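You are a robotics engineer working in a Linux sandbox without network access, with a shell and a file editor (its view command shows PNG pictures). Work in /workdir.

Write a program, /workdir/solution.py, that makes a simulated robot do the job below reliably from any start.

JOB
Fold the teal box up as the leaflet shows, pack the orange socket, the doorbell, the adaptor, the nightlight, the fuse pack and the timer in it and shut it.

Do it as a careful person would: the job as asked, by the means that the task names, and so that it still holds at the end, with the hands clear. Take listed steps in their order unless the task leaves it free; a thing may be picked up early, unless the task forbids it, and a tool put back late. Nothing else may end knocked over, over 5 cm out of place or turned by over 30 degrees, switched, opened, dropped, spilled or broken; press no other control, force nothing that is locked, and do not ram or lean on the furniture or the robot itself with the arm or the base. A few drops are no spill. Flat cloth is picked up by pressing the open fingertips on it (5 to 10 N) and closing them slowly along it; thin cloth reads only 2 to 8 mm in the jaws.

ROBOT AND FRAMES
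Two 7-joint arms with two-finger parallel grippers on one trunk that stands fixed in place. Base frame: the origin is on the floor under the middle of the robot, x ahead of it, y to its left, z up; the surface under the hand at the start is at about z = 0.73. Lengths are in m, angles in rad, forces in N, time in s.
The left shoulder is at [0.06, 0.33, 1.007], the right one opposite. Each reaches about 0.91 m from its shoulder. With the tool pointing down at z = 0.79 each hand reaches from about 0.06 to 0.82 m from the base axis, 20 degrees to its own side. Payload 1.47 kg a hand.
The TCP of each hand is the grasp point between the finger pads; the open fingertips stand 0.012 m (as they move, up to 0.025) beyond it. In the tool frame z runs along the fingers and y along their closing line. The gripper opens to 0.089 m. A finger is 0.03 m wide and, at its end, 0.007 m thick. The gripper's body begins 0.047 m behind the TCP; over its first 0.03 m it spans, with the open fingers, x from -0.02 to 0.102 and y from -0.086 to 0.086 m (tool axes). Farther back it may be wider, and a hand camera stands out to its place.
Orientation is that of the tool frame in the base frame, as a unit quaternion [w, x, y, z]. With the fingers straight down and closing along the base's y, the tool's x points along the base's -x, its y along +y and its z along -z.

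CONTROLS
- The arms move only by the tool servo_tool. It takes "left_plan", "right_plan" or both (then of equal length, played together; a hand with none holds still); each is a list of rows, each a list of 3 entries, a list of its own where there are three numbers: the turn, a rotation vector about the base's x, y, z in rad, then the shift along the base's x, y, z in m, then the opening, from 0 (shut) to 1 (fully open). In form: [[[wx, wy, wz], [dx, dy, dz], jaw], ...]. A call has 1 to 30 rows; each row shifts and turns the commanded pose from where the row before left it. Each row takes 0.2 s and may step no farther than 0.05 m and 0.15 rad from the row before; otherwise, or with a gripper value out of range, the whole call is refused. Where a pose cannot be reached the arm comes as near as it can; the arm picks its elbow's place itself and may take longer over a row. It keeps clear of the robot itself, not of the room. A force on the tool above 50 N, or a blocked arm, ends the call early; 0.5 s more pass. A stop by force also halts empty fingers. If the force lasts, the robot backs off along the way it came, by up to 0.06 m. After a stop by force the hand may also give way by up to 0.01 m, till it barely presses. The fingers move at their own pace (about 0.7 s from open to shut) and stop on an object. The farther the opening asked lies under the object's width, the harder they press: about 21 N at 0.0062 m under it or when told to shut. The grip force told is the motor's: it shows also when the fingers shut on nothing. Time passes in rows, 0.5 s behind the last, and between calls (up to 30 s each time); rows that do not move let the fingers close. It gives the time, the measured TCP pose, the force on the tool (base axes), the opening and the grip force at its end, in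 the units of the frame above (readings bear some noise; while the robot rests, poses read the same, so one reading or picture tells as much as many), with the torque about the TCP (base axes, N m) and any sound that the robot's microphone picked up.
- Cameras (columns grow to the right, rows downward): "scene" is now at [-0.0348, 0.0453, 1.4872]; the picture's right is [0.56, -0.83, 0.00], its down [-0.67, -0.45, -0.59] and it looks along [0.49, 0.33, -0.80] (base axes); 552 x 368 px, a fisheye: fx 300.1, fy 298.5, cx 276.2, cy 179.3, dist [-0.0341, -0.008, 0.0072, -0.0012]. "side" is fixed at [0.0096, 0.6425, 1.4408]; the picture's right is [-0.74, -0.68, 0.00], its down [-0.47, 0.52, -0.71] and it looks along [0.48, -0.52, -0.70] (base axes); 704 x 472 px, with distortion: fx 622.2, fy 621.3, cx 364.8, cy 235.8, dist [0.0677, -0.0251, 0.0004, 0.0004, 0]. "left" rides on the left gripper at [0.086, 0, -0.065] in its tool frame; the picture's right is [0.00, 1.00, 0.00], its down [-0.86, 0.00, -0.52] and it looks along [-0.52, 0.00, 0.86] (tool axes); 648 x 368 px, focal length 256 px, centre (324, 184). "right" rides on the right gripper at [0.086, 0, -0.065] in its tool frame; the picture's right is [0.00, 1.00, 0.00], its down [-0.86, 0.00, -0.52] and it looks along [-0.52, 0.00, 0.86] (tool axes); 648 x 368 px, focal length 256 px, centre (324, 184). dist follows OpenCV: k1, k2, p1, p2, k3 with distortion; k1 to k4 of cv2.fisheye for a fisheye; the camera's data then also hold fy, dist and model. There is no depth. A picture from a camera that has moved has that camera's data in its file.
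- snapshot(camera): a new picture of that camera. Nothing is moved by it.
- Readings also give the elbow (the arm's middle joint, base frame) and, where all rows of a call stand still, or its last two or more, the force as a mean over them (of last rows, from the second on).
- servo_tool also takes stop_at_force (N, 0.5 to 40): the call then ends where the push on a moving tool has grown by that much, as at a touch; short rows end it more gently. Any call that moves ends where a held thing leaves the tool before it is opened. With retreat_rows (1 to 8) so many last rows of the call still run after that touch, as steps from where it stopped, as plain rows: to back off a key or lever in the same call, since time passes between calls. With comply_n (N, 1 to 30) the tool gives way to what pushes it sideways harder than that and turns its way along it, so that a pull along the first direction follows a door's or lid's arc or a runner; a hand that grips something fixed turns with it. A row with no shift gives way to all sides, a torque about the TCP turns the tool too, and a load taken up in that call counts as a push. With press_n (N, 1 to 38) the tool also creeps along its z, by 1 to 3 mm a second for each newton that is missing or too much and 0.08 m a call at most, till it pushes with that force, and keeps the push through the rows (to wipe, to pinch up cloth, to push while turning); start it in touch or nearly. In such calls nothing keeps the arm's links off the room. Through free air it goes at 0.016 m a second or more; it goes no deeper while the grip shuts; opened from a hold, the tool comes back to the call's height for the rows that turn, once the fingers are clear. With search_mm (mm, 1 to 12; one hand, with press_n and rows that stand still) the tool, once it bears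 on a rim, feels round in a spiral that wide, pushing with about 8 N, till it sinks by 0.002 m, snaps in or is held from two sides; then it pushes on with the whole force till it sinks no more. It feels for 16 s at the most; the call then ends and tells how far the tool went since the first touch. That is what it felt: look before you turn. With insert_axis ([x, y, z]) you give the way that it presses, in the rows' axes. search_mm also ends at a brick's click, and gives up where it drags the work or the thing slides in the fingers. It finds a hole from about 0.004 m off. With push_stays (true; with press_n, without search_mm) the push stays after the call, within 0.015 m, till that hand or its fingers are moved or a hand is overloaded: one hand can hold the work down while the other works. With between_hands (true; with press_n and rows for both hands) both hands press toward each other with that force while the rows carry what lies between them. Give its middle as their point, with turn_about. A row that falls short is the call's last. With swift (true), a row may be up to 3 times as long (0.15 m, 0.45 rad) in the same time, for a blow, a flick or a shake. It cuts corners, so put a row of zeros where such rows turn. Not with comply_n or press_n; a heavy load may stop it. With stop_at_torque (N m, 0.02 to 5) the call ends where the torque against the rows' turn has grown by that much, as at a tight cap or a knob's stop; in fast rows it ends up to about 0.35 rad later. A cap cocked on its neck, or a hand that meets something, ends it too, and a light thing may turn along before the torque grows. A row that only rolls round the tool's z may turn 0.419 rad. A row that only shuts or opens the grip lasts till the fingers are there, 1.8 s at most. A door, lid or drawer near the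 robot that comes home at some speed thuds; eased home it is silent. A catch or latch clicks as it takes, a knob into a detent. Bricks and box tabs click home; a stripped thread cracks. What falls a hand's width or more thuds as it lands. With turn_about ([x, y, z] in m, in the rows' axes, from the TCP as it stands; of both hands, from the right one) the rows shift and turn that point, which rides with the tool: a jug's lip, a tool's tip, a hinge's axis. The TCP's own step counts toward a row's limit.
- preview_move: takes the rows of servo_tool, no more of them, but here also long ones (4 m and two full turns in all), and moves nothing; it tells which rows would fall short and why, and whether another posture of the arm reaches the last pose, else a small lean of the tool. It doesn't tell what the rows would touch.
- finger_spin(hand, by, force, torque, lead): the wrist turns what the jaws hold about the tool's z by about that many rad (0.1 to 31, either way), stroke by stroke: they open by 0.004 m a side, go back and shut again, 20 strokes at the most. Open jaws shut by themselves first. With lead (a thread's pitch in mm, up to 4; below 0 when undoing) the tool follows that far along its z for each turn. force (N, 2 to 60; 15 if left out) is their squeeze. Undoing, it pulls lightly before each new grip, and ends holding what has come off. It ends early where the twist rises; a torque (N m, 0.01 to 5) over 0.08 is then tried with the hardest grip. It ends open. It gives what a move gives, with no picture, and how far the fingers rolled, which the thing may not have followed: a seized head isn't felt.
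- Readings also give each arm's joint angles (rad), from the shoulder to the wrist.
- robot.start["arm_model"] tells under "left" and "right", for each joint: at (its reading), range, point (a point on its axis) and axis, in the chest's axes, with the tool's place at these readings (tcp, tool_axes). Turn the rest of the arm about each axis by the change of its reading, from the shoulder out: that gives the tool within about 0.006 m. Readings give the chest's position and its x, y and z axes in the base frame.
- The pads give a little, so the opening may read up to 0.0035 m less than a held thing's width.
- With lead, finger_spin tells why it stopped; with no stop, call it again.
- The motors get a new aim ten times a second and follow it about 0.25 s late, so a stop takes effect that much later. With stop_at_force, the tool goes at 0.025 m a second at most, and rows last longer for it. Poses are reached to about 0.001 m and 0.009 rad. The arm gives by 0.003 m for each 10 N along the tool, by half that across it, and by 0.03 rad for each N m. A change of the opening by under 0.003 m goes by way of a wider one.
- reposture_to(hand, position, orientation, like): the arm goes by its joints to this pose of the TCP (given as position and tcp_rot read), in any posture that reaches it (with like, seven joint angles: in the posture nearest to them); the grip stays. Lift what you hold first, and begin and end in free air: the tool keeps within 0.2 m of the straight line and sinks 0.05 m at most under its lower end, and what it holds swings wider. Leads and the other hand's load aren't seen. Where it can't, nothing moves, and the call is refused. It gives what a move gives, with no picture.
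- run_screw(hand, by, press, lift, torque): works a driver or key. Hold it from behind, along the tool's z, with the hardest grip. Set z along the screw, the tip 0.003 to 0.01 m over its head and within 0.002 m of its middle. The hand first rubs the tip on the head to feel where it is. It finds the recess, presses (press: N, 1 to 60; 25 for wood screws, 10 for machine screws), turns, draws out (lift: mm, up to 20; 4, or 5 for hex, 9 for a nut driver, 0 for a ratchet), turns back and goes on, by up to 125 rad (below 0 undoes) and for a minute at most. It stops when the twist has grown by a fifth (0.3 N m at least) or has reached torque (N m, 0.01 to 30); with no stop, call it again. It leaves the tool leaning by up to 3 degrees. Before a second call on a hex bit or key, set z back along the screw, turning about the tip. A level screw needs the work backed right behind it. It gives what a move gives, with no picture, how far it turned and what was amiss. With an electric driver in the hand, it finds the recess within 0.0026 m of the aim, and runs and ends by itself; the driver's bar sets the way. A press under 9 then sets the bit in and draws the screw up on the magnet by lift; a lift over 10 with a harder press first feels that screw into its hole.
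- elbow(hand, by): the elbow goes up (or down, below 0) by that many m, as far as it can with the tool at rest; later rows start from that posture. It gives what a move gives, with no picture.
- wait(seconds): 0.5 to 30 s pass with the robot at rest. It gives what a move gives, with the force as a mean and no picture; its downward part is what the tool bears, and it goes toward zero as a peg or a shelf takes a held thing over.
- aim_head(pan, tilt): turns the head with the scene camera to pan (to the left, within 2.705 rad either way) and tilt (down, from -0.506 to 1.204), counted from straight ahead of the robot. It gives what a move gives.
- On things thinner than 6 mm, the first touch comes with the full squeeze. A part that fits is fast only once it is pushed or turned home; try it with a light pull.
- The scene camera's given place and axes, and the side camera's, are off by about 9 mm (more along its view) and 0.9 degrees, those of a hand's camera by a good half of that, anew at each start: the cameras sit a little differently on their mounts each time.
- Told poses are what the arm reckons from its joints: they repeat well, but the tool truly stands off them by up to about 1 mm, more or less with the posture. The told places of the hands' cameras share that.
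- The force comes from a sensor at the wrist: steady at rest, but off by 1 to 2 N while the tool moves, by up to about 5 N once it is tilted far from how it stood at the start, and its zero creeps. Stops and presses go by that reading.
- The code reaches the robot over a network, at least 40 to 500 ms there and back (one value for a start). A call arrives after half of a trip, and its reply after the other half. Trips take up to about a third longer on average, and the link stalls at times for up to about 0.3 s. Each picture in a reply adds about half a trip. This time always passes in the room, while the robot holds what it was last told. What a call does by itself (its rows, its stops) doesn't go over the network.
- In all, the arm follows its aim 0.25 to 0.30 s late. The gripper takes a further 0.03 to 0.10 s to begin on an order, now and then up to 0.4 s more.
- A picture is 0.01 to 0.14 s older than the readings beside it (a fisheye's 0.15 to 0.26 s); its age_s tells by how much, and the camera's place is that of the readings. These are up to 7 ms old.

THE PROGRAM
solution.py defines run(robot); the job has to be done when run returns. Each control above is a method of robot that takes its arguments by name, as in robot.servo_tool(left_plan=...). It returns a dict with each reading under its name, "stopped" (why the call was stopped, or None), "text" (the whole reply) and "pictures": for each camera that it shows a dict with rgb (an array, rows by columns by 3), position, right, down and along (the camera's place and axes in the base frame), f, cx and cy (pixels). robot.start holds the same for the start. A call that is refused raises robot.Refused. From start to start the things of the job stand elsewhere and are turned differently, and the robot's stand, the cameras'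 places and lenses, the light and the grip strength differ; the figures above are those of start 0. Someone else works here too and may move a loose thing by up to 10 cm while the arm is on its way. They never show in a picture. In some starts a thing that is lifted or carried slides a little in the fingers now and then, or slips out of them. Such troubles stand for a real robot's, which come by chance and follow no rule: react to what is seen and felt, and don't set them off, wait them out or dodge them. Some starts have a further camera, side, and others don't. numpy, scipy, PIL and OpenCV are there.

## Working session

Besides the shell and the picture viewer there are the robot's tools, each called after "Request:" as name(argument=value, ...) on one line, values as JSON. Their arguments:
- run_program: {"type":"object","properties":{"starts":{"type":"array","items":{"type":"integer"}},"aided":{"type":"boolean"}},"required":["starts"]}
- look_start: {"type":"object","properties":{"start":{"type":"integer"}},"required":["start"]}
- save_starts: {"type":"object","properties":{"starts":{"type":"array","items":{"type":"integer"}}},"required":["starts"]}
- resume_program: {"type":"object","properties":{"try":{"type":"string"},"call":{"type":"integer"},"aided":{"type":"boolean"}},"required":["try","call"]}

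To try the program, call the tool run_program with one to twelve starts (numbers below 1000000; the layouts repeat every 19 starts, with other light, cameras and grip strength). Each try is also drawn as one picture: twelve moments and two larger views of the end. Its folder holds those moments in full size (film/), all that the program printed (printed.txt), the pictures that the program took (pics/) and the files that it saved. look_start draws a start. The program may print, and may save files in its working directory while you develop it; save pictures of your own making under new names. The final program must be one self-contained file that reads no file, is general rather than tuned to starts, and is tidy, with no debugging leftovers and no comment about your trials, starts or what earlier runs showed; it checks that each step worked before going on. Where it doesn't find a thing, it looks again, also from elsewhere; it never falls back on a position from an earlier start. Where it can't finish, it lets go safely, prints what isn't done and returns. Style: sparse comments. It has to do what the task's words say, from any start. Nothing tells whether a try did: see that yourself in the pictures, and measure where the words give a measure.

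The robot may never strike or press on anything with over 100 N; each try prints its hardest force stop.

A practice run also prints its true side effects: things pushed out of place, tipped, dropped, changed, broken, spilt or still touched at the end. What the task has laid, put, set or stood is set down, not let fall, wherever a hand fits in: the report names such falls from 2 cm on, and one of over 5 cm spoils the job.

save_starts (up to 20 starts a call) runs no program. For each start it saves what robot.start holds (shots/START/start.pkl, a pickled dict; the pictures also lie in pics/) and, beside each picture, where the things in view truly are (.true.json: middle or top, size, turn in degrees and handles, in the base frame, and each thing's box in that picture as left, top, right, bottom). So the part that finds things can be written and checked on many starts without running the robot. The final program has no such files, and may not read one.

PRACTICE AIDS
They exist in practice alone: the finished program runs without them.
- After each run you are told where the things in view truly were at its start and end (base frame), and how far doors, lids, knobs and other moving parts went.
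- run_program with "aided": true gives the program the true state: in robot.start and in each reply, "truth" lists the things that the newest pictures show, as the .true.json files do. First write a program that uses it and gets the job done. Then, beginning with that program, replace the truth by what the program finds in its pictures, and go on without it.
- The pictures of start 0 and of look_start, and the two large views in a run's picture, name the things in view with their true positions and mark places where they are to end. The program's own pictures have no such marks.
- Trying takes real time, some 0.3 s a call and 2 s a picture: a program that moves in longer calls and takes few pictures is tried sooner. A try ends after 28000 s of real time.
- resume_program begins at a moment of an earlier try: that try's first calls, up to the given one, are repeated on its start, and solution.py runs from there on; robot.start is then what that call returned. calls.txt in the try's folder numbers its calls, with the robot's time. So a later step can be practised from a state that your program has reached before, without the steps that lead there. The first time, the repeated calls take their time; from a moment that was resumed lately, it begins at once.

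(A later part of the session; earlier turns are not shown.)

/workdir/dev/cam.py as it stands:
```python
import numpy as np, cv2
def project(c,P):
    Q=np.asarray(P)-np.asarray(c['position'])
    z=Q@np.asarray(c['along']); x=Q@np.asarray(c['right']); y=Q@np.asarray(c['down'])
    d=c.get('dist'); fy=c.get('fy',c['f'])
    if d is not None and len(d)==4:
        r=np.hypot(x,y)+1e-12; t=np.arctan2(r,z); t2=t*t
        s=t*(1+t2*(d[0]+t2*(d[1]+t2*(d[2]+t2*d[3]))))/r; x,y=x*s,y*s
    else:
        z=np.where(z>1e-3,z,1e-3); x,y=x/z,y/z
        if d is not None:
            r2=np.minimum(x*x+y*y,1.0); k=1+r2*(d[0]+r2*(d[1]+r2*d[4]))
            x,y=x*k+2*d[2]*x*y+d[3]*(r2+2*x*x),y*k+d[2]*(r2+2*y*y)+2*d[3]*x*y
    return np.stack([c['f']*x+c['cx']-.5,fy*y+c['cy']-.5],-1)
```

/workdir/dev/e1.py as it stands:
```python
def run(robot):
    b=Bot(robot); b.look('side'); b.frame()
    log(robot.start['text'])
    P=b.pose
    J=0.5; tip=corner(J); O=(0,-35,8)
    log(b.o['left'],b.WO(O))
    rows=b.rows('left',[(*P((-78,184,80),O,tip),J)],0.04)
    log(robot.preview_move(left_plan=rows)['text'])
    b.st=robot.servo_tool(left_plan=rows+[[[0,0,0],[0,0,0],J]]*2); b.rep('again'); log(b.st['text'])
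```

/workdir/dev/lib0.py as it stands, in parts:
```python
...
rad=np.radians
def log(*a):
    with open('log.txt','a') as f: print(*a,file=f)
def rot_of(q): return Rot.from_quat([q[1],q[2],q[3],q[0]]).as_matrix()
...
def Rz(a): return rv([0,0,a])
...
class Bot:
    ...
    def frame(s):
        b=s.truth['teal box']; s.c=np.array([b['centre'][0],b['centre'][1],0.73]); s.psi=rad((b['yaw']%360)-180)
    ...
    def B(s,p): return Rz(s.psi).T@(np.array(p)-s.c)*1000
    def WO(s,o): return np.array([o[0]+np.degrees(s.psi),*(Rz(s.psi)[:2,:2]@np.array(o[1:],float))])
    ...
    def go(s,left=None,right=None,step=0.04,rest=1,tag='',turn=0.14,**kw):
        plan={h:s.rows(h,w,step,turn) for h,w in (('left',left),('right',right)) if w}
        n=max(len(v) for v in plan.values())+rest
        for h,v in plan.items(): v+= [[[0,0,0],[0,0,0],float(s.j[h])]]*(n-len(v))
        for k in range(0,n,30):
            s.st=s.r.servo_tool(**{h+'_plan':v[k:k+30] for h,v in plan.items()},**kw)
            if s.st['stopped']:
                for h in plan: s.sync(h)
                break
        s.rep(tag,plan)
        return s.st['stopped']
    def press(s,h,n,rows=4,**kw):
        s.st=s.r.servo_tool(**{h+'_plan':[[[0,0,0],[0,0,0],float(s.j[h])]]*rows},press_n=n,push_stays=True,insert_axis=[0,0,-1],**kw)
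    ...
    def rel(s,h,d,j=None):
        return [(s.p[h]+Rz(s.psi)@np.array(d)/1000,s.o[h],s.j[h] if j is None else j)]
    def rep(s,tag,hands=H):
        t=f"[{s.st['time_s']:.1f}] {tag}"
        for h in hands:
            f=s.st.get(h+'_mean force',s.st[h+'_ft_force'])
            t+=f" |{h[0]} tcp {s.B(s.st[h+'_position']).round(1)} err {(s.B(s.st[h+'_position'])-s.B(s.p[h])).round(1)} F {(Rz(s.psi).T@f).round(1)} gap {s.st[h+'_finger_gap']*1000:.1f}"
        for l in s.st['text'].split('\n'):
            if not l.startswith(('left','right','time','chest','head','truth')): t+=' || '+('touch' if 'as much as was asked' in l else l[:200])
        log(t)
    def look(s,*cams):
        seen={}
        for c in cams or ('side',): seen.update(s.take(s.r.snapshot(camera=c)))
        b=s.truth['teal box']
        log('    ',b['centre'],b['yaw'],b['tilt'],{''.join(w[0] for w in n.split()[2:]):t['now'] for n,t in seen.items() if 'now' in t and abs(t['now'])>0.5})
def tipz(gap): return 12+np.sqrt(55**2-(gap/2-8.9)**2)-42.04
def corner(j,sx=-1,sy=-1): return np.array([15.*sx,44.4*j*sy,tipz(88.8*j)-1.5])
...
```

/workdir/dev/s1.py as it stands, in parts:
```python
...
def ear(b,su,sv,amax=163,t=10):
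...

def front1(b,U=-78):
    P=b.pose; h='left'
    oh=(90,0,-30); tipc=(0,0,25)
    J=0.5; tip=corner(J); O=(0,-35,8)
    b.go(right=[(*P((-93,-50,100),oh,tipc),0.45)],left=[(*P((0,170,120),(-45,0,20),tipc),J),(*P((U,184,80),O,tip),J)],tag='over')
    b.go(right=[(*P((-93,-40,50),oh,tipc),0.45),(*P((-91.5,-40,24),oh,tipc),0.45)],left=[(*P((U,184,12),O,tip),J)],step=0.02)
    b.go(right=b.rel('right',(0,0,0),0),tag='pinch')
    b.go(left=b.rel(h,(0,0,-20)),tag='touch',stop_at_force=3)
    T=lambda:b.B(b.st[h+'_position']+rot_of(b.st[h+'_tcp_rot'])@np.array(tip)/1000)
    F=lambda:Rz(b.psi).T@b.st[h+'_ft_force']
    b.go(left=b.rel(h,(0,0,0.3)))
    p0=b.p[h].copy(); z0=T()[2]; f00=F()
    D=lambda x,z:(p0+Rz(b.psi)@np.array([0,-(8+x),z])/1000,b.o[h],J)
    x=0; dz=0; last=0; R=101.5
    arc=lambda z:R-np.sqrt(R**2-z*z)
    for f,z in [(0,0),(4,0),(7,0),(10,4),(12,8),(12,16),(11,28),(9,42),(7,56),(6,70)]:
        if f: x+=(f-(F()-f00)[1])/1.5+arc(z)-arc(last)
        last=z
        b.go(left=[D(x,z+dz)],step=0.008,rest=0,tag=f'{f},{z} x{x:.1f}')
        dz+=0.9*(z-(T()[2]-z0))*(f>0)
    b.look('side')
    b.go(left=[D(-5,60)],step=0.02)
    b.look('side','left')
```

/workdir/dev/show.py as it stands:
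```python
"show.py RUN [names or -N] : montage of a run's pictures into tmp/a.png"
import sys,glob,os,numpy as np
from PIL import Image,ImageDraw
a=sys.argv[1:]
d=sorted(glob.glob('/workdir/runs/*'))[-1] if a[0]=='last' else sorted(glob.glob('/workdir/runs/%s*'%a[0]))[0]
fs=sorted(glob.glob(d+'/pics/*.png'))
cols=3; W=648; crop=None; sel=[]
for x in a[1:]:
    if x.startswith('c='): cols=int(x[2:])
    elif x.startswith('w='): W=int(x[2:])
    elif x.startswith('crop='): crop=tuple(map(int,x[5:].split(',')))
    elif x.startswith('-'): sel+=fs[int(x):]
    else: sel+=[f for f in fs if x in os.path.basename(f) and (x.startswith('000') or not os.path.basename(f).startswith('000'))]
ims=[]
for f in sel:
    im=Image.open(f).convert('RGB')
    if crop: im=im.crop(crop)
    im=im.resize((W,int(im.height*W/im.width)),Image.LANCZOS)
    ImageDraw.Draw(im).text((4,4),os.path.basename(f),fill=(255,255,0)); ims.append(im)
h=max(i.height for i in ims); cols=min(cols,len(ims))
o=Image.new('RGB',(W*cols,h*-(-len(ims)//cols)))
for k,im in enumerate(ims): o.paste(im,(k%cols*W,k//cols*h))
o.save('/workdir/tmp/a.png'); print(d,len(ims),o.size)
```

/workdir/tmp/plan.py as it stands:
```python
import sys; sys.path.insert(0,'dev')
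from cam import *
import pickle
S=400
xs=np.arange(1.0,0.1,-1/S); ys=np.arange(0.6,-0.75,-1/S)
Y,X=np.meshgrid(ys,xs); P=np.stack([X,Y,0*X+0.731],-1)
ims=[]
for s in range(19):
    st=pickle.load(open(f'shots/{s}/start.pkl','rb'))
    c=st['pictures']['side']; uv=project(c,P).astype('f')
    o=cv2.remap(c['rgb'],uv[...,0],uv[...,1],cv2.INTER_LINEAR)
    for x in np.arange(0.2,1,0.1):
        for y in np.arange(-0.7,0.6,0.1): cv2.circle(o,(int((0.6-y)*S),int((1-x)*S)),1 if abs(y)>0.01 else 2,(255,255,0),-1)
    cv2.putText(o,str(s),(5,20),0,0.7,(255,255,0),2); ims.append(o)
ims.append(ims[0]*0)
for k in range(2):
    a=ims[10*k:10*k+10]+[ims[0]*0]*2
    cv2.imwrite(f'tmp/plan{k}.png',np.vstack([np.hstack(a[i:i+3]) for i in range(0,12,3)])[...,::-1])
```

View /workdir/tmp/plan0.png

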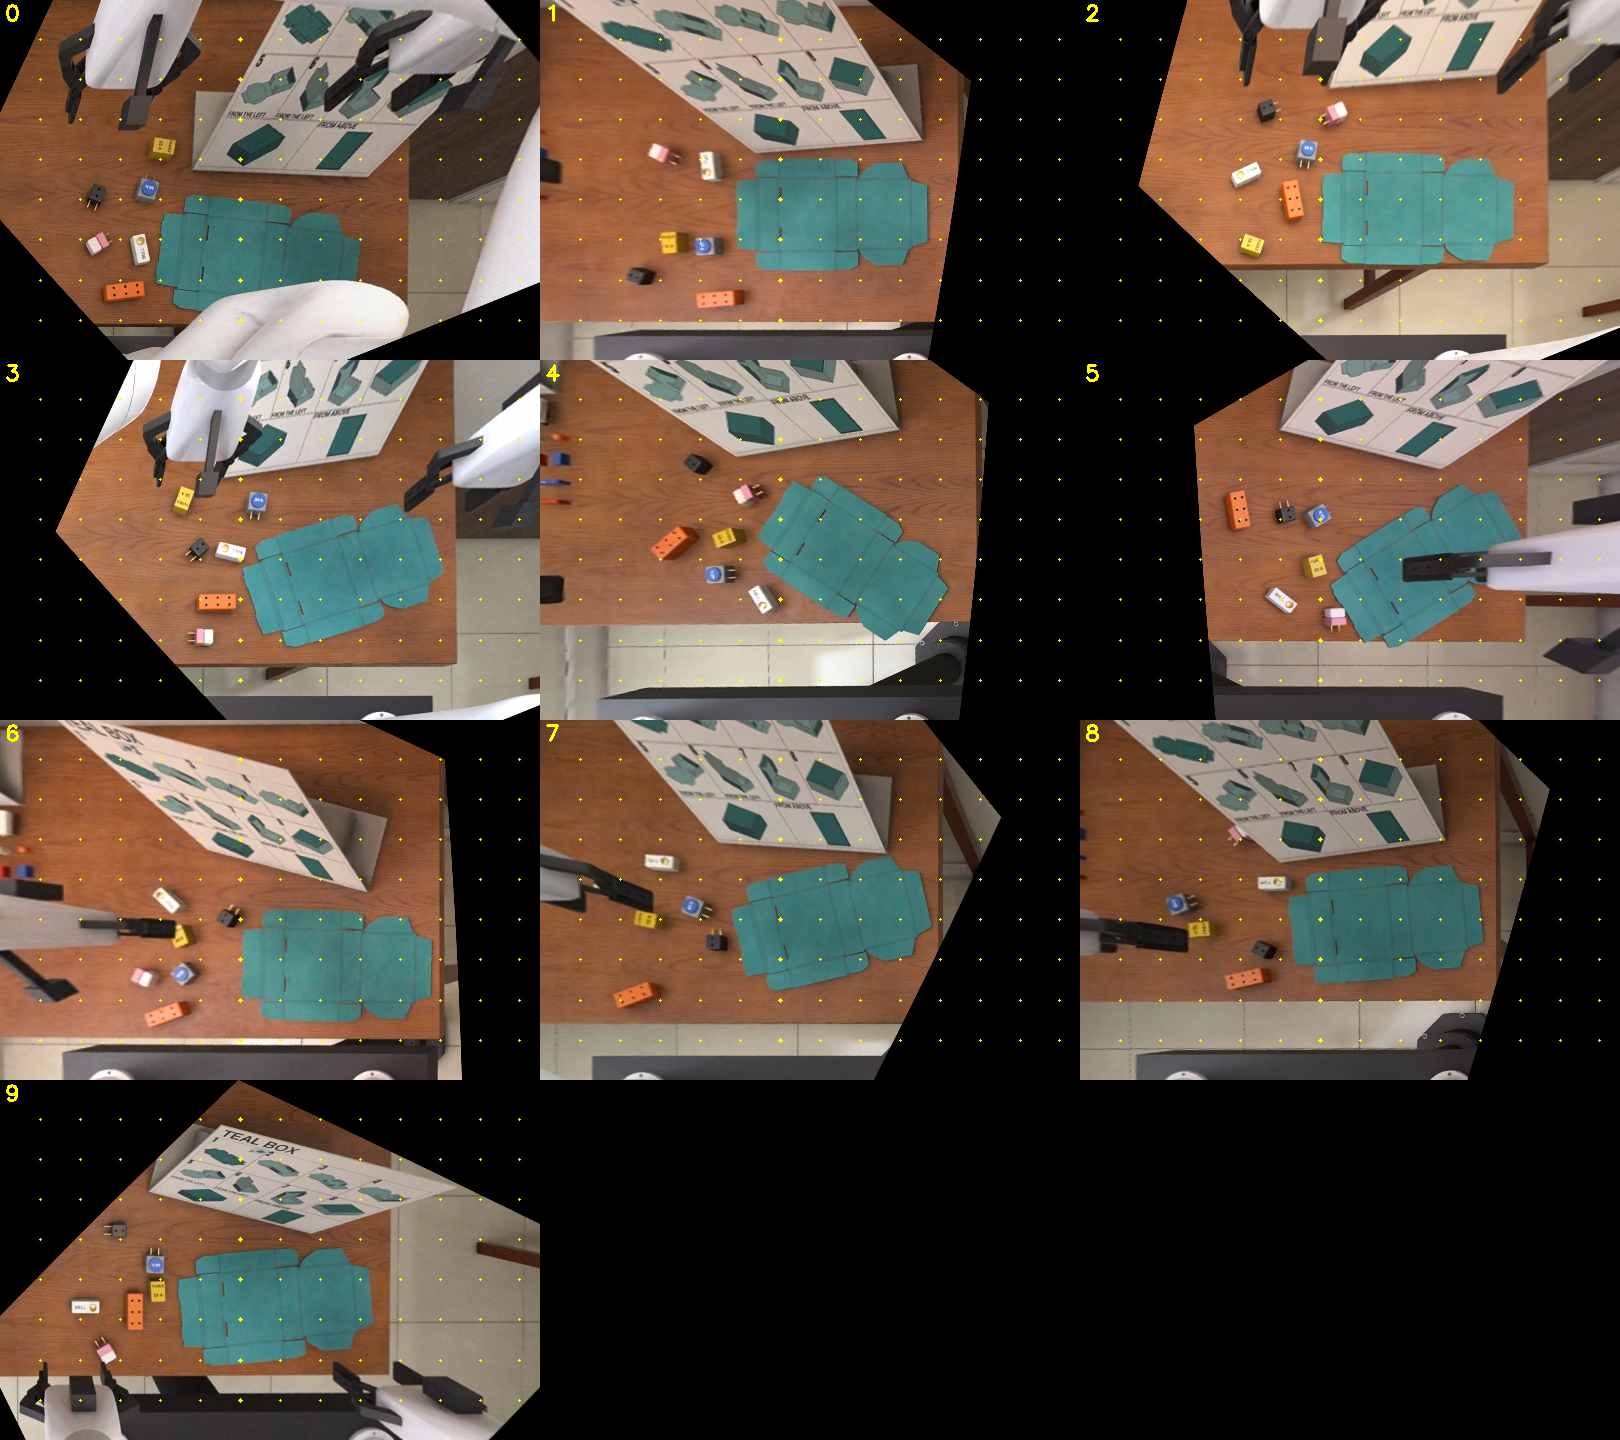

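View /workdir/tmp/plan1.png

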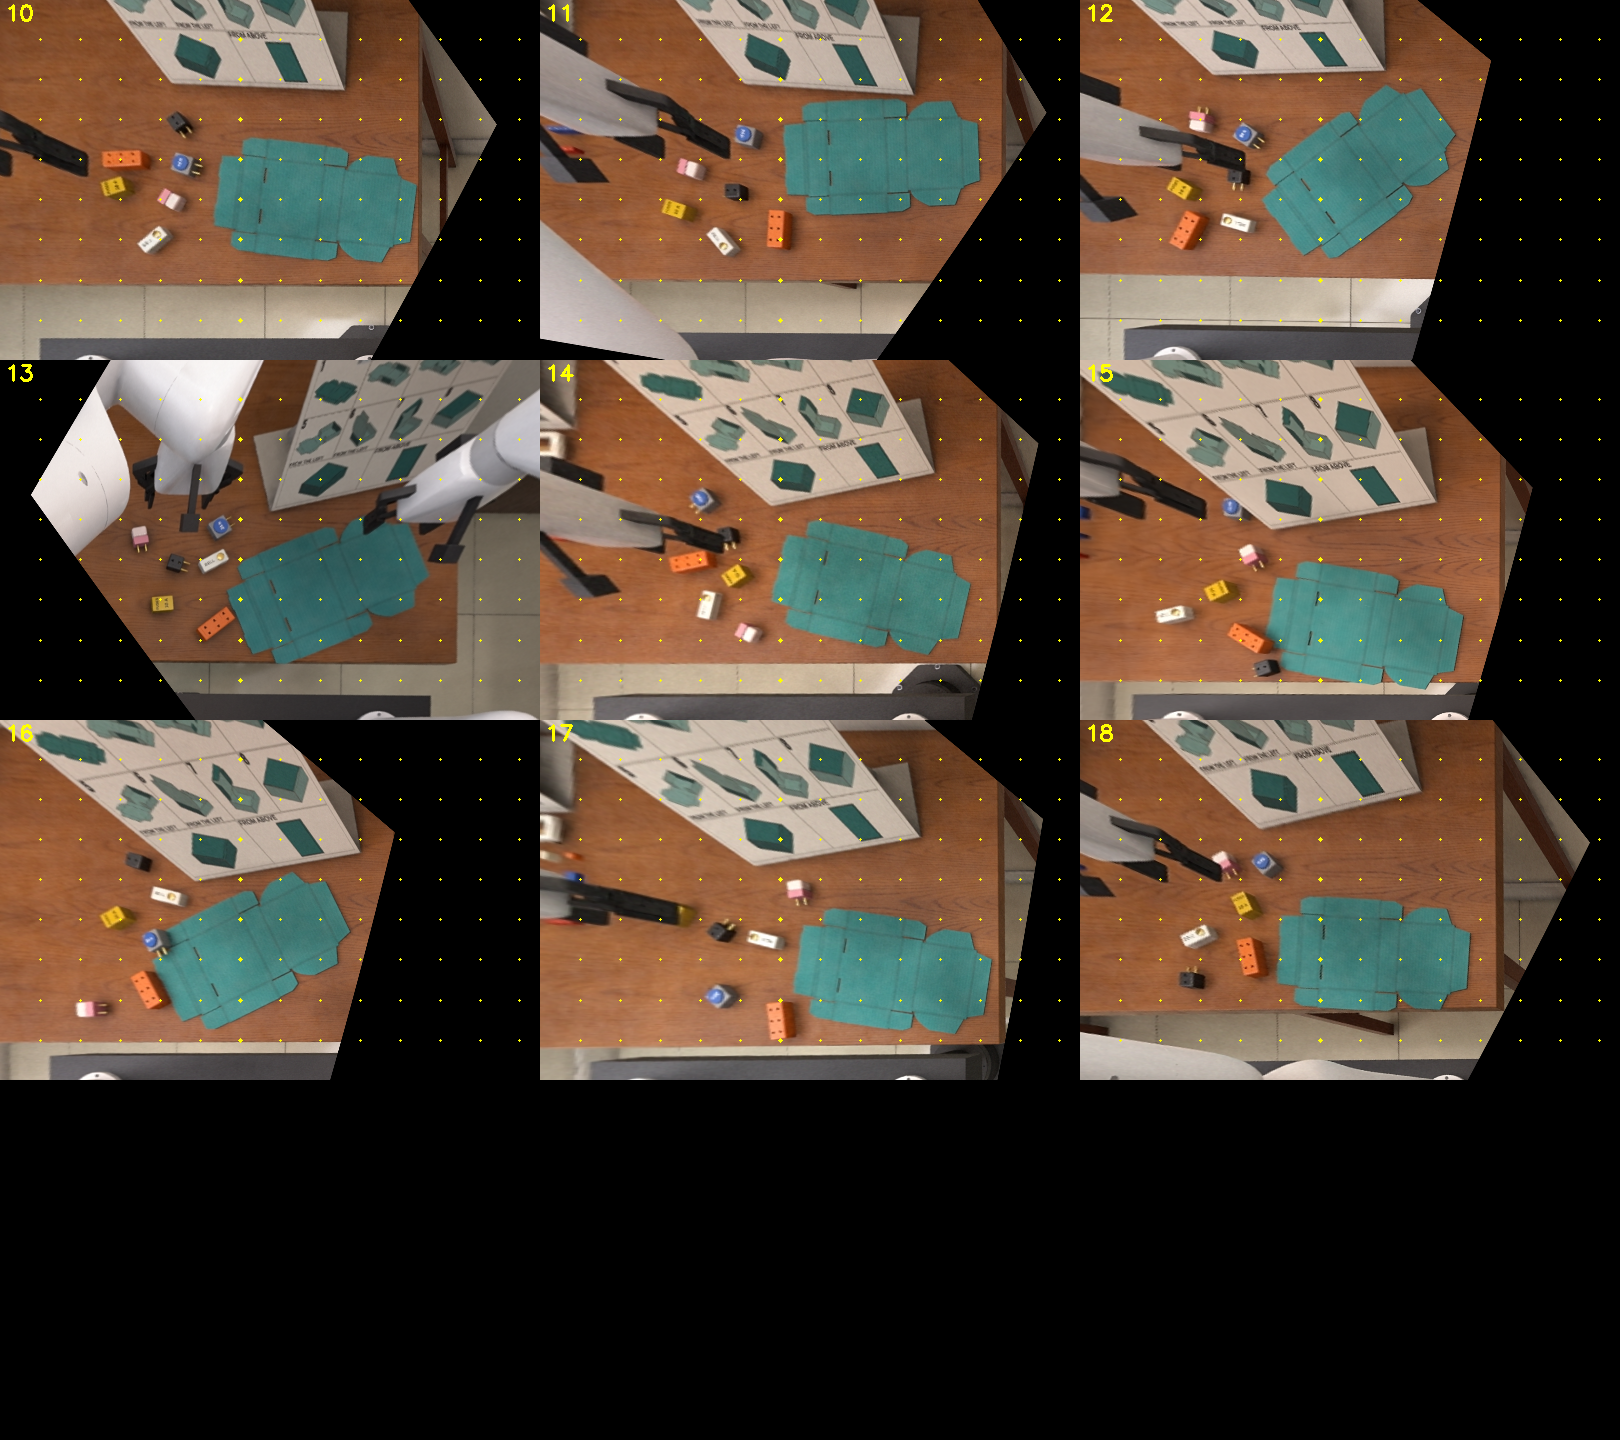

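```bash
cd /workdir
python3 - <<'E'
s=open('dev/lib0.py').read()
s=s.replace("""                break
        s.rep(tag,plan)""","""                break
            for h in plan:
                if h+' hand out of reach' in s.st['text']: log('   SHORT',[l for l in s.st['text'].split('\\n') if 'out of reach' in l])
        s.rep(tag,plan)""")
open('dev/lib0.py','w').write(s)
s=open('dev/s1.py').read()
i=s.index('def front1')
s=s[:i]+'''def front1(b,U=15):
    P=b.pose; h='left'
    oh=(90,0,-30); tipc=(0,0,25)
    J=0.5; tip=corner(J,-1,1); O=(180,35,8)
    b.go(right=[(*P((93,-30,100),oh,tipc),0.45)],left=[(*P((0,170,120),(0,0,0),tipc),J),(*P((0,170,120),(180,0,0),tipc),J),(*P((U,184,80),O,tip),J)],tag='over')
    b.go(right=[(*P((93,-20,50),oh,tipc),0.45),(*P((91.5,-20,24),oh,tipc),0.45)],left=[(*P((U,184,12),O,tip),J)],step=0.02)
    b.go(right=b.rel('right',(0,0,0),0),tag='pinch')
    b.go(left=b.rel(h,(0,0,-20)),tag='touch',stop_at_force=3)
    T=lambda:b.B(b.st[h+'_position']+rot_of(b.st[h+'_tcp_rot'])@np.array(tip)/1000)
    F=lambda:Rz(b.psi).T@b.st[h+'_ft_force']
    b.go(left=b.rel(h,(0,0,0.3)))
    p0=b.p[h].copy(); z0=T()[2]; f00=F()
    D=lambda x,z:(p0+Rz(b.psi)@np.array([0,-(8+x),z])/1000,b.o[h],J)
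    x=0; dz=0; last=0; R=101.5
    arc=lambda z:R-np.sqrt(R**2-z*z)
    for f,z in [(0,0),(4,0),(7,0),(9,4),(10,8),(10,14),(10,20),(10,28),(9,38),(8,50),(7,62),(6,72)]:
        if f: x+=(f-(F()-f00)[1])/1.5+arc(z)-arc(last)
        last=z
        b.go(left=[D(x,z+dz)],step=0.008,rest=1,tag=f'{f},{z} x{x:.1f}')
        dz+=0.9*(z-(T()[2]-z0))*(f>0)
        if z>=14: b.look('left')
    b.go(left=[D(-5,60)],step=0.02)
    b.look('side','left')
'''
open('dev/s1.py','w').write(s)
open('dev/e1.py','w').write('''def run(robot):
    b=Bot(robot); b.look('side'); b.frame()
    front1(b)
''')
E
cat dev/lib0.py dev/s1.py dev/e1.py > solution.py
```

```text
(no output)
```

Request:
resume_program(try="014_start9", call=70, aided=true)

```text
start 9: the program ran to its end; ended at 307 s after 29 calls; force stops 0; side effects: pk box left side is still touched; picture: runs/016_start9/film.png
truly, at the start (base frame, m): teal box middle [0.422, -0.035, 0.731], turned -175.0 degrees; orange socket middle [0.419, 0.262, 0.74], turned -180.0 degrees; teal box inside top [0.422, -0.037, 0.733], turned -175.0 degrees; doorbell middle [0.429, 0.384, 0.74], turned -91.0 degrees; adaptor middle [0.618, 0.311, 0.74], turned -179.0 degrees; nightlight middle [0.321, 0.336, 0.74], turned 120.0 degrees; fuse pack middle [0.469, 0.206, 0.74], turned -88.0 degrees; timer middle [0.543, 0.212, 0.74], turned 88.0 degrees; teal box left side middle [0.538, -0.025, 0.731], turned to 0.0 degrees (shut 90.0, open 0.0); teal box front wall middle [0.413, 0.063, 0.731], turned to -0.0 degrees (shut 90.0, open 0.0); teal box back wall middle [0.431, -0.133, 0.731], turned to -0.0 degrees (shut 90.0, open 0.0); teal box left front ear middle [0.529, 0.075, 0.731], turned to -0.0 degrees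 (shut 90.0, open 0.0); teal box left back ear middle [0.546, -0.122, 0.731], turned to 0.0 degrees (shut 90.0, open 0.0); teal box wall top middle [0.411, 0.091, 0.731], turned to -0.0 degrees (shut 90.0, open 0.0); teal box inner wall middle [0.408, 0.118, 0.731], turned to -0.0 degrees (shut 90.0, open 0.0); teal box right side middle [0.306, -0.045, 0.731], turned to 0.0 degrees (shut 90.0, open 0.0)
truly, at the end (base frame, m): teal box middle [0.423, -0.035, 0.732], turned -174.0 degrees; orange socket middle [0.419, 0.262, 0.74], turned -180.0 degrees; teal box inside top [0.423, -0.037, 0.733], turned -174.0 degrees; doorbell middle [0.429, 0.384, 0.74], turned -91.0 degrees; adaptor middle [0.618, 0.311, 0.74], turned -179.0 degrees; nightlight middle [0.321, 0.336, 0.74], turned 120.0 degrees; fuse pack middle [0.469, 0.206, 0.74], turned -88.0 degrees; timer middle [0.543, 0.212, 0.74], turned 88.0 degrees; teal box left side middle [0.514, -0.025, 0.756], turned to 89.9 degrees (shut 90.0, open 0.0); teal box left back ear middle [0.494, -0.095, 0.756], turned to 97.5 degrees (shut 90.0, open 0.0); teal box inner wall middle [0.407, 0.118, 0.732], turned to -0.9 degrees (shut 90.0, open 0.0); teal box wall top middle [0.41, 0.091, 0.732], turned to 0.7 degrees (shut 90.0, open 0.0); teal box left front ear middle [0.478, 0.038, 0.756], turned to 97.6 degrees (shut 90.0, open 0.0); teal box front wall middle [0.413, 0.063, 0.732], turned to 0.2 degrees (shut 90.0, open 0.0); teal box back wall middle [0.434, -0.133, 0.732], turned to -0.0 degrees (shut 90.0, open 0.0); teal box right front ear middle [0.35, 0.023, 0.76], turned to 99.7 degrees (shut 90.0, open 0.0)
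truly, parts that move: teal box left side turns from 90 (shut) to 0 (open) degrees: 0 at the start, 0 to 137.4 on the way, 89.9 at the end; teal box front wall turns from 90 (shut) to 0 (open) degrees: -0 at the start, -0 to 10.7 on the way, 0.2 at the end; teal box back wall turns from 90 (shut) to 0 (open) degrees: -0 at the start, -0.8 to 0.1 on the way, -0 at the end; teal box left front ear turns from 90 (shut) to 0 (open) degrees: -0 at the start, -4 to 163.5 on the way, 97.6 at the end; teal box left back ear turns from 90 (shut) to 0 (open) degrees: 0 at the start, -4.2 to 166 on the way, 97.5 at the end; teal box wall top turns from 90 (shut) to 0 (open) degrees: -0 at the start, -0 to 12.9 on the way, 0.7 at the end; teal box inner wall turns from 90 (shut) to 0 (open) degrees: -0 at the start, -0.9 to 12.1 on the way, -0.9 at the end; teal box right side turns from 90 (shut) to 0 (open) degrees: 0 at the start, 0 to 135.6 on the way, 81.2 at the end
```

```bash
cd /workdir && dev/L 200; python3 dev/show.py last -9 c=3 w=520
```

```text
 [0.423, -0.035, 0.731] -174.0 0 {'rbe': 98.2, 'rs': 81.2, 'rfe': 99.9, 'lfe': 97.7}
[283.3] over |l tcp [15.9 166.2 109.4] err [-0.2 0.7 0.2] F [-0.2 0. 0.4] gap 44.4 |r tcp [93.3 -42.2 121.2] err [0.3 0.3 -0.5] F [-0.7 0.1 -0.4] gap 39.9
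[285.2] |l tcp [15.9 166.5 41.5] err [-0.2 1. 0.3] F [-0. -0.1 0.4] gap 44.4 |r tcp [92. -32. 45.] err [0.5 0.5 -0.7] F [-0.1 0.1 -0.3] gap 39.9
[286.7] pinch |r tcp [92. -32. 45.] err [0.5 0.5 -0.7] F [-0.1 0.3 -0.3] gap 2.7
[288.4] touch |l tcp [15.8 166.2 31.1] err [0. 0. 0.] F [-0.7 0.2 0.9] gap 44.4 || touch
[289.4] |l tcp [15.9 166.2 31.1] err [0.1 -0. -0.3] F [-0.4 0.2 0.7] gap 44.4
[290.5] 0,0 x0.0 |l tcp [16.4 158.1 31.1] err [0.7 -0.1 -0.3] F [-0.4 -0.1 0.6] gap 44.4
[291.6] 4,0 x2.9 |l tcp [15.7 155.9 31.2] err [-0.1 0.6 -0.2] F [-1. 2.2 0.3] gap 45.3
[292.7] 7,0 x6.2 |l tcp [16.2 154. 31. ] err [0.4 2. -0.3] F [-1.5 4.4 0.5] gap 45.6
[293.8] 9,4 x9.5 |l tcp [15.9 151.7 34.5] err [0.2 3. -0.8] F [-1.5 6.3 0.2] gap 45.9
[294.9] 10,8 x12.4 |l tcp [15.5 149.5 39.1] err [-0.2 3.7 -0.6] F [-2. 7.9 0.7] gap 46.5
[295.9] 10,14 x14.7 |l tcp [15.6 147.9 44.7] err [-0.1 4.4 -0.8] F [-2. 8.6 0.9] gap 46.5
 [0.426, -0.042, 0.732] -173.0 0 {'ls': 90.0, 'iw': 4.5, 'lbe': 97.5, 'wt': 4.8, 'fw': 3.8, 'lfe': 97.7, 'bw': -0.8, 'rfe': 99.8}
[297.2] 10,20 x16.8 |l tcp [16.1 145.8 51.3] err [0.4 4.5 -0.3] F [-1.6 8.7 0.9] gap 46.8
 [0.426, -0.042, 0.732] -173.0 0 {'ls': 90.0, 'iw': 6.8, 'lbe': 97.5, 'wt': 7.2, 'fw': 5.2, 'lfe': 97.7, 'bw': -0.8, 'rfe': 99.7}
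[298.7] 10,28 x19.8 |l tcp [16.4 142.9 58.8] err [0.7 4.5 -0.4] F [-2.6 9.1 2.7] gap 46.8
 [0.426, -0.043, 0.732] -173.0 0 {'ls': 90.0, 'iw': 9.7, 'lbe': 97.5, 'wt': 10.3, 'fw': 6.8, 'lfe': 97.7, 'rfe': 99.7, 'bw': -0.8}
[300.2] 9,38 x23.3 |l tcp [16. 139. 69.1] err [0.3 4.1 -0.1] F [-1.6 7.1 1.6] gap 46.5
 [0.426, -0.042, 0.732] -173.0 0 {'ls': 90.0, 'iw': 12.1, 'lbe': 97.5, 'wt': 12.9, 'fw': 10.7, 'lfe': 97.7, 'rfe': 99.7, 'bw': -0.8}
[301.7] 8,50 x29.8 |l tcp [16.3 128.6 80.7] err [0.6 0.3 -0.3] F [-0.3 0.1 0.1] gap 44.4
 [0.423, -0.035, 0.732] -174.0 0 {'ls': 89.8, 'lbe': 97.5, 'wt': 0.7, 'iw': -0.9, 'lfe': 97.7, 'rfe': 99.7}
[303.4] 7,62 x42.5 |l tcp [16.2 115.7 92.9] err [0.4 0.1 -0.5] F [-0.4 0.1 0. ] gap 44.4
 [0.423, -0.035, 0.732] -174.0 0 {'ls': 89.8, 'lbe': 97.5, 'wt': 0.7, 'lfe': 97.7, 'iw': -0.9, 'rfe': 99.7}
[305.0] 6,72 x55.4 |l tcp [15.6 102.2 103.8] err [-0.2 -0.5 0.3] F [-0.1 0. 0.3] gap 44.4
 [0.423, -0.035, 0.732] -174.0 0 {'ls': 89.8, 'lbe': 97.5, 'lfe': 97.6, 'wt': 0.7, 'iw': -0.9, 'rfe': 99.7}
[306.9] |l tcp [15.6 163.4 91.7] err [-0.2 0.2 0.3] F [-0.4 0. 0.1] gap 44.4
 [0.423, -0.035, 0.732] -174.0 0 {'ls': 89.9, 'lbe': 97.5, 'iw': -0.9, 'wt': 0.7, 'lfe': 97.6, 'rfe': 99.7}
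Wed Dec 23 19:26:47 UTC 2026
/workdir/runs/016_start9 9 (1560, 1044)
```

```bash
cd /workdir && python3 - <<'E'
s=open('dev/s1.py').read()
i=s.index('def front1')
s=s[:i]+'''def dirn(a): return np.array([np.cos(rad(a)),np.sin(rad(a))])
def front1(b,U=0,lift=35):
    P=b.pose; h='left'
    oh=(-90,0,-22); tipc=(0,0,25); V=-15
    C=(0,-7,25); K=(0,-13,11)
    def at(t):
        o=(180,0,np.interp(t,[0,45,100],[30,30,10]))
        k=np.array([74.5,1.5])+94*dirn(t); c=np.array([74.5,1.5])+80*dirn(t)+1.5*dirn(t-90)
        w=np.interp(t,[45,70],[0,1])
        return ((1-w)*P((U,*k),o,K)[0]+w*P((U,*c),o,C)[0],b.WO(o),0)
    b.go(right=[(*P((93,V-10,120),(90,0,0),tipc),0.45),(*P((93,V-10,120),oh,tipc),0.45)],left=[(*P((0,170,120),(0,0,0),tipc),0),(*P((0,170,120),(180,0,0),tipc),0),(*P((U,190,80),(180,0,30),K),0)],tag='over')
    b.go(right=[(*P((93,V,50),oh,tipc),0.45),(*P((91.5,V,24),oh,tipc),0.45)],left=[(*P((U,190,21),(180,0,30),K),0)],step=0.02)
    b.go(right=b.rel('right',(0,0,0),0),tag='pinch')
    down=b.rel('right',(0,0,0))
    b.go(right=b.rel('right',(-3,0,lift)),step=0.015,tag='lift')
    b.look('left')
    b.go(left=[at(12)],step=0.008,tag='in')
    b.go(left=[at(t) for t in range(16,45,4)],right=down,step=0.008,tag='44')
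    b.look('left')
    b.go(left=[at(t) for t in range(50,101,5)],tag='100')
    b.look('left')
    def roll(g,gap,r=30):
        h3=np.array([74.5,50.5])+6*dirn(min(180,90+(g-90)*0.6))
        c=h3+r*dirn(g)+1.5*dirn(g-90)
        back=np.interp(g,[170,190],[7,0])
        o=(180,0,np.interp(g,[115,160],[10,0]))
        return (*P((U,*c),o,(0,-gap/2-back,tipz(gap))),gap/88.8)
    b.go(left=[roll(g,0) for g in range(120,161,10)],tag='160')
    b.look('left')
    b.go(left=[roll(165,16),roll(168,32),roll(171,48),roll(180,48)],tag='180')
    b.look('left')
    b.go(left=[roll(190,48),roll(200,44),roll(210,40),roll(220,35)],tag='220')
    b.look('left')
    b.go(left=[roll(230,30),roll(240,24),roll(250,19),roll(260,14)],tag='260')
    b.look('left')
    b.go(left=[(*P((U,71.5,18),(180,0,0),tipc),0)],rest=4,tag='pinch')
    b.look('left')
    b.go(left=b.rel(h,(0,0,0),0.35),right=b.rel('right',(0,0,0),0.45),rest=3,tag='open')
    b.go(left=b.rel(h,(0,0,100)),right=b.rel('right',(0,0,100)))
    b.look('side','left')
'''
open('dev/s1.py','w').write(s)
E
cat dev/lib0.py dev/s1.py dev/e1.py > solution.py
```

```text
(no output)
```

Request:
resume_program(try="014_start9", call=70, aided=true)

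```text
start 9: the program ran to its end; ended at 310 s after 26 calls; force stops 0; side effects: none; picture: runs/017_start9/film.png
truly, at the start (base frame, m): teal box middle [0.422, -0.035, 0.731], turned -175.0 degrees; orange socket middle [0.419, 0.262, 0.74], turned -180.0 degrees; teal box inside top [0.422, -0.037, 0.733], turned -175.0 degrees; doorbell middle [0.429, 0.384, 0.74], turned -91.0 degrees; adaptor middle [0.618, 0.311, 0.74], turned -179.0 degrees; nightlight middle [0.321, 0.336, 0.74], turned 120.0 degrees; fuse pack middle [0.469, 0.206, 0.74], turned -88.0 degrees; timer middle [0.543, 0.212, 0.74], turned 88.0 degrees; teal box left side middle [0.538, -0.025, 0.731], turned to 0.0 degrees (shut 90.0, open 0.0); teal box front wall middle [0.413, 0.063, 0.731], turned to -0.0 degrees (shut 90.0, open 0.0); teal box back wall middle [0.431, -0.133, 0.731], turned to -0.0 degrees (shut 90.0, open 0.0); teal box left front ear middle [0.529, 0.075, 0.731], turned to -0.0 degrees (shut 90.0, open 0.0); teal box left back ear middle [0.546, -0.122, 0.731], turned to 0.0 degrees (shut 90.0, open 0.0); teal box wall top middle [0.411, 0.091, 0.731], turned to -0.0 degrees (shut 90.0, open 0.0); teal box inner wall middle [0.408, 0.118, 0.731], turned to -0.0 degrees (shut 90.0, open 0.0); teal box right side middle [0.306, -0.045, 0.731], turned to 0.0 degrees (shut 90.0, open 0.0)
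truly, at the end (base frame, m): teal box middle [0.425, -0.071, 0.732], turned -174.0 degrees; orange socket middle [0.419, 0.262, 0.74], turned -180.0 degrees; teal box inside top [0.425, -0.072, 0.733], turned -174.0 degrees; doorbell middle [0.429, 0.384, 0.74], turned -91.0 degrees; adaptor middle [0.618, 0.311, 0.74], turned -179.0 degrees; nightlight middle [0.321, 0.336, 0.74], turned 120.0 degrees; fuse pack middle [0.469, 0.206, 0.74], turned -88.0 degrees; timer middle [0.543, 0.212, 0.74], turned 88.0 degrees; teal box inner wall middle [0.413, 0.037, 0.801], turned to 1.5 degrees (shut 90.0, open 0.0); teal box wall top middle [0.414, 0.034, 0.773], turned to 30.2 degrees (shut 90.0, open 0.0); teal box left side middle [0.519, -0.06, 0.756], turned to 82.2 degrees (shut 90.0, open 0.0); teal box left front ear middle [0.484, 0.003, 0.76], turned to 97.9 degrees (shut 90.0, open 0.0); teal box front wall middle [0.415, 0.018, 0.751], turned to 51.4 degrees (shut 90.0, open 0.0); teal box left back ear middle [0.5, -0.13, 0.759], turned to 97.4 degrees (shut 90.0, open 0.0); teal box right front ear middle [0.352, -0.012, 0.76], turned to 99.5 degrees (shut 90.0, open 0.0); teal box right side middle [0.33, -0.081, 0.756], turned to 81.0 degrees (shut 90.0, open 0.0)
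truly, parts that move: teal box left side turns from 90 (shut) to 0 (open) degrees: 0 at the start, 0 to 89.9 on the way, 82.2 at the end; teal box front wall turns from 90 (shut) to 0 (open) degrees: -0 at the start, -0 to 91.5 on the way, 51.4 at the end; teal box back wall turns from 90 (shut) to 0 (open) degrees: -0 at the start, -0.6 to 0.1 on the way, 0 at the end; teal box left front ear turns from 90 (shut) to 0 (open) degrees: -0 at the start, -0 to 111.9 on the way, 97.9 at the end; teal box left back ear turns from 90 (shut) to 0 (open) degrees: 0 at the start, 0 to 97.5 on the way, 97.4 at the end; teal box wall top turns from 90 (shut) to 0 (open) degrees: -0 at the start, -0 to 58.2 on the way, 30.2 at the end; teal box inner wall turns from 90 (shut) to 0 (open) degrees: -0 at the start, -0 to 13.1 on the way, 1.5 at the end; teal box right side turns from 90 (shut) to 0 (open) degrees: 0 at the start, 0 to 81.2 on the way, 81 at the end
```

```bash
cd /workdir && dev/L 250; python3 dev/show.py last -9 c=3 w=520
```

```text
 [0.423, -0.035, 0.731] -174.0 0 {'rbe': 98.2, 'rs': 81.2, 'rfe': 99.9, 'lfe': 97.7}
[283.1] over |l tcp [0.3 207.2 83.6] err [0.3 0.4 0.6] F [0.1 -0.2 0.6] gap 0.0 |r tcp [92.1 -35.1 141.5] err [-0.9 -0.8 -1.7] F [-0.3 0.3 -0.2] gap 39.9
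[285.2] |l tcp [0.1 207.8 24.4] err [0.1 1.1 0.4] F [0.2 -0.1 0.2] gap 0.0 |r tcp [90.7 -25.2 45.3] err [-0.8 -0.8 -1.9] F [-0.3 0.1 -0.4] gap 39.9
[286.7] pinch |r tcp [90.6 -25.2 45.3] err [-0.9 -0.8 -1.9] F [0.1 0.1 -0.3] gap 2.7
[288.4] lift |r tcp [87.7 -25.2 81. ] err [-0.8 -0.8 -1.2] F [-0. -0.1 -0.8] gap 2.7
 [0.42, -0.035, 0.752] -174.0 9 {'ls': 80.6, 'lbe': 97.5, 'lfe': 97.7, 'rfe': 99.8}
[290.1] in |l tcp [-1.3 187.8 23.7] err [-1.3 4.6 -0.4] F [-1.5 6.4 -0.1] gap 0.0
[292.6] 44 |l tcp [0.3 159.9 70.5] err [0.3 1.1 0.7] F [0.5 1.9 0.1] gap 0.0 |r tcp [90.4 -25.8 46.2] err [-1.1 -1.4 -1. ] F [-0.5 -2.1 -0.2] gap 3.3
 [0.422, -0.038, 0.732] -173.0 0 {'ls': 89.3, 'iw': 8.2, 'lbe': 97.5, 'wt': 9.4, 'fw': 35.6, 'lfe': 97.6, 'rfe': 99.6}
[295.8] 100 |l tcp [-0.6 75.4 103.6] err [-0.6 2.1 -0.3] F [0.6 3.5 0.9] gap 0.0
 [0.422, -0.037, 0.732] -173.0 0 {'iw': 8.5, 'ls': 89.4, 'wt': 10.5, 'lbe': 97.5, 'fw': 90.9, 'lfe': 99.4, 'rfe': 99.6}
 SHORT ['left hand out of reach, approached as far as the arm can: row 4 (row 4: joint 7 at its end (1 is at the shoulder); short by 0.006 m and 0.035 rad)']
[297.5] 160 |l tcp [-0.4 60.4 101.6] err [-0.4 10.6 10.7] F [-0.8 2.4 4.1] gap 0.0
 [0.422, -0.038, 0.732] -173.0 0 {'iw': 13.1, 'ls': 89.5, 'wt': 22.9, 'lbe': 97.5, 'fw': 91.3, 'lfe': 110.9, 'rfe': 99.6}
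[299.4] 180 |l tcp [-0.1 76.5 90.4] err [-0.1 9.4 12. ] F [-0.4 1.2 5.7] gap 49.5
 [0.422, -0.038, 0.732] -173.0 0 {'ls': 89.6, 'iw': 12.6, 'wt': 36.2, 'lbe': 97.5, 'fw': 91.3, 'lfe': 111.9, 'rfe': 99.6}
[301.3] 220 |l tcp [0.1 70.3 71.5] err [0.1 8.1 13.6] F [0.3 -1. 8.1] gap 37.5
 [0.421, -0.036, 0.732] -173.0 0 {'wt': 58.0, 'iw': 10.7, 'ls': 89.7, 'fw': 90.2, 'lbe': 97.5, 'lfe': 97.9, 'rfe': 100.2}
[303.1] 260 |l tcp [0.1 77.5 62.1] err [0.1 8.7 16. ] F [-0.7 0.4 11.9] gap 26.7
 [0.421, -0.036, 0.732] -173.0 0 {'wt': 55.7, 'iw': 6.3, 'ls': 89.7, 'fw': 85.1, 'lbe': 97.5, 'lfe': 97.8, 'rfe': 99.8}
[305.0] pinch |l tcp [0.1 79.3 61.8] err [0.1 7.8 18.8] F [-2.7 1.1 18. ] gap 26.7
 [0.421, -0.036, 0.732] -173.0 0 {'wt': 58.2, 'iw': 6.1, 'ls': 89.7, 'fw': 82.9, 'lbe': 97.5, 'lfe': 97.8, 'rfe': 99.8}
[308.1] open |l tcp [0.1 78.9 65. ] err [0.1 7.4 22. ] F [0.1 1.7 4.7] gap 34.5 |r tcp [89.9 -24.7 45.9] err [-1.6 -0.4 -1.3] F [-0.3 -0.4 -0.6] gap 39.9
[309.6] |l tcp [-0.8 81.8 152.4] err [-0.8 10.3 9.4] F [0.3 -0.3 0.4] gap 31.5 |r tcp [90.2 -25.3 145.6] err [-1.3 -0.9 -1.6] F [0.1 -0.1 -0.7] gap 39.9
 [0.425, -0.071, 0.732] -174.0 0 {'iw': 1.5, 'wt': 30.2, 'ls': 82.2, 'lfe': 97.9, 'fw': 51.4, 'lbe': 97.4, 'rfe': 99.5, 'rs': 81.0}
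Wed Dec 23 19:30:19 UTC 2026
/workdir/runs/017_start9 9 (1560, 1044)
```

```bash
cd /workdir
python3 - <<'E'
s=open('dev/s1.py').read()
i=s.index('def front1')
t=s[i:].replace("C=(0,-7,25); K=(0,-13,11)","C=(0,7,25); K=(0,13,11)").replace("(*P((0,170,120),(180,0,0),tipc),0),","").replace("(180,0,","(0,0,").replace("(0,-gap/2-back,","(0,gap/2+back,").replace("V=-15","V=-22")
open('dev/s1.py','w').write(s[:i]+t)
E
cat dev/lib0.py dev/s1.py dev/e1.py > solution.py
```

```text
(no output)
```

Request:
resume_program(try="014_start9", call=70, aided=true)

```text
start 9: the program ran to its end; ended at 307 s after 26 calls; force stops 0; side effects: none; picture: runs/018_start9/film.png
truly, at the start (base frame, m): teal box middle [0.422, -0.035, 0.731], turned -175.0 degrees; orange socket middle [0.419, 0.262, 0.74], turned -180.0 degrees; teal box inside top [0.422, -0.037, 0.733], turned -175.0 degrees; doorbell middle [0.429, 0.384, 0.74], turned -91.0 degrees; adaptor middle [0.618, 0.311, 0.74], turned -179.0 degrees; nightlight middle [0.321, 0.336, 0.74], turned 120.0 degrees; fuse pack middle [0.469, 0.206, 0.74], turned -88.0 degrees; timer middle [0.543, 0.212, 0.74], turned 88.0 degrees; teal box left side middle [0.538, -0.025, 0.731], turned to 0.0 degrees (shut 90.0, open 0.0); teal box front wall middle [0.413, 0.063, 0.731], turned to -0.0 degrees (shut 90.0, open 0.0); teal box back wall middle [0.431, -0.133, 0.731], turned to -0.0 degrees (shut 90.0, open 0.0); teal box left front ear middle [0.529, 0.075, 0.731], turned to -0.0 degrees (shut 90.0, open 0.0); teal box left back ear middle [0.546, -0.122, 0.731], turned to 0.0 degrees (shut 90.0, open 0.0); teal box wall top middle [0.411, 0.091, 0.731], turned to -0.0 degrees (shut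 90.0, open 0.0); teal box inner wall middle [0.408, 0.118, 0.731], turned to -0.0 degrees (shut 90.0, open 0.0); teal box right side middle [0.306, -0.045, 0.731], turned to 0.0 degrees (shut 90.0, open 0.0)
truly, at the end (base frame, m): teal box middle [0.424, -0.059, 0.732], turned -173.0 degrees; orange socket middle [0.419, 0.262, 0.74], turned -180.0 degrees; teal box inside top [0.424, -0.061, 0.733], turned -173.0 degrees; doorbell middle [0.429, 0.384, 0.74], turned -91.0 degrees; adaptor middle [0.618, 0.311, 0.74], turned -179.0 degrees; nightlight middle [0.321, 0.336, 0.74], turned 120.0 degrees; fuse pack middle [0.469, 0.206, 0.74], turned -88.0 degrees; timer middle [0.543, 0.212, 0.74], turned 88.0 degrees; teal box inner wall middle [0.412, 0.042, 0.8], turned to 1.5 degrees (shut 90.0, open 0.0); teal box wall top middle [0.412, 0.045, 0.773], turned to 43.1 degrees (shut 90.0, open 0.0); teal box left side middle [0.518, -0.048, 0.756], turned to 82.3 degrees (shut 90.0, open 0.0); teal box front wall middle [0.414, 0.03, 0.751], turned to 50.9 degrees (shut 90.0, open 0.0); teal box left back ear middle [0.499, -0.118, 0.759], turned to 97.4 degrees (shut 90.0, open 0.0); teal box left front ear middle [0.482, 0.015, 0.76], turned to 97.8 degrees (shut 90.0, open 0.0); teal box right front ear middle [0.35, -0.002, 0.76], turned to 99.8 degrees (shut 90.0, open 0.0); teal box right side middle [0.329, -0.07, 0.756], turned to 81.1 degrees (shut 90.0, open 0.0)
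truly, parts that move: teal box left side turns from 90 (shut) to 0 (open) degrees: 0 at the start, 0 to 90.1 on the way, 82.3 at the end; teal box front wall turns from 90 (shut) to 0 (open) degrees: -0 at the start, -0 to 91.3 on the way, 50.9 at the end; teal box back wall turns from 90 (shut) to 0 (open) degrees: -0 at the start, -0.6 to -0 on the way, -0.2 at the end; teal box left front ear turns from 90 (shut) to 0 (open) degrees: -0 at the start, -0 to 111.1 on the way, 97.8 at the end; teal box left back ear turns from 90 (shut) to 0 (open) degrees: 0 at the start, 0 to 97.5 on the way, 97.4 at the end; teal box wall top turns from 90 (shut) to 0 (open) degrees: -0 at the start, -0 to 79.6 on the way, 43.1 at the end; teal box inner wall turns from 90 (shut) to 0 (open) degrees: -0 at the start, -0 to 12.9 on the way, 1.5 at the end; teal box right side turns from 90 (shut) to 0 (open) degrees: 0 at the start, 0 to 86.2 on the way, 81.1 at the end
```

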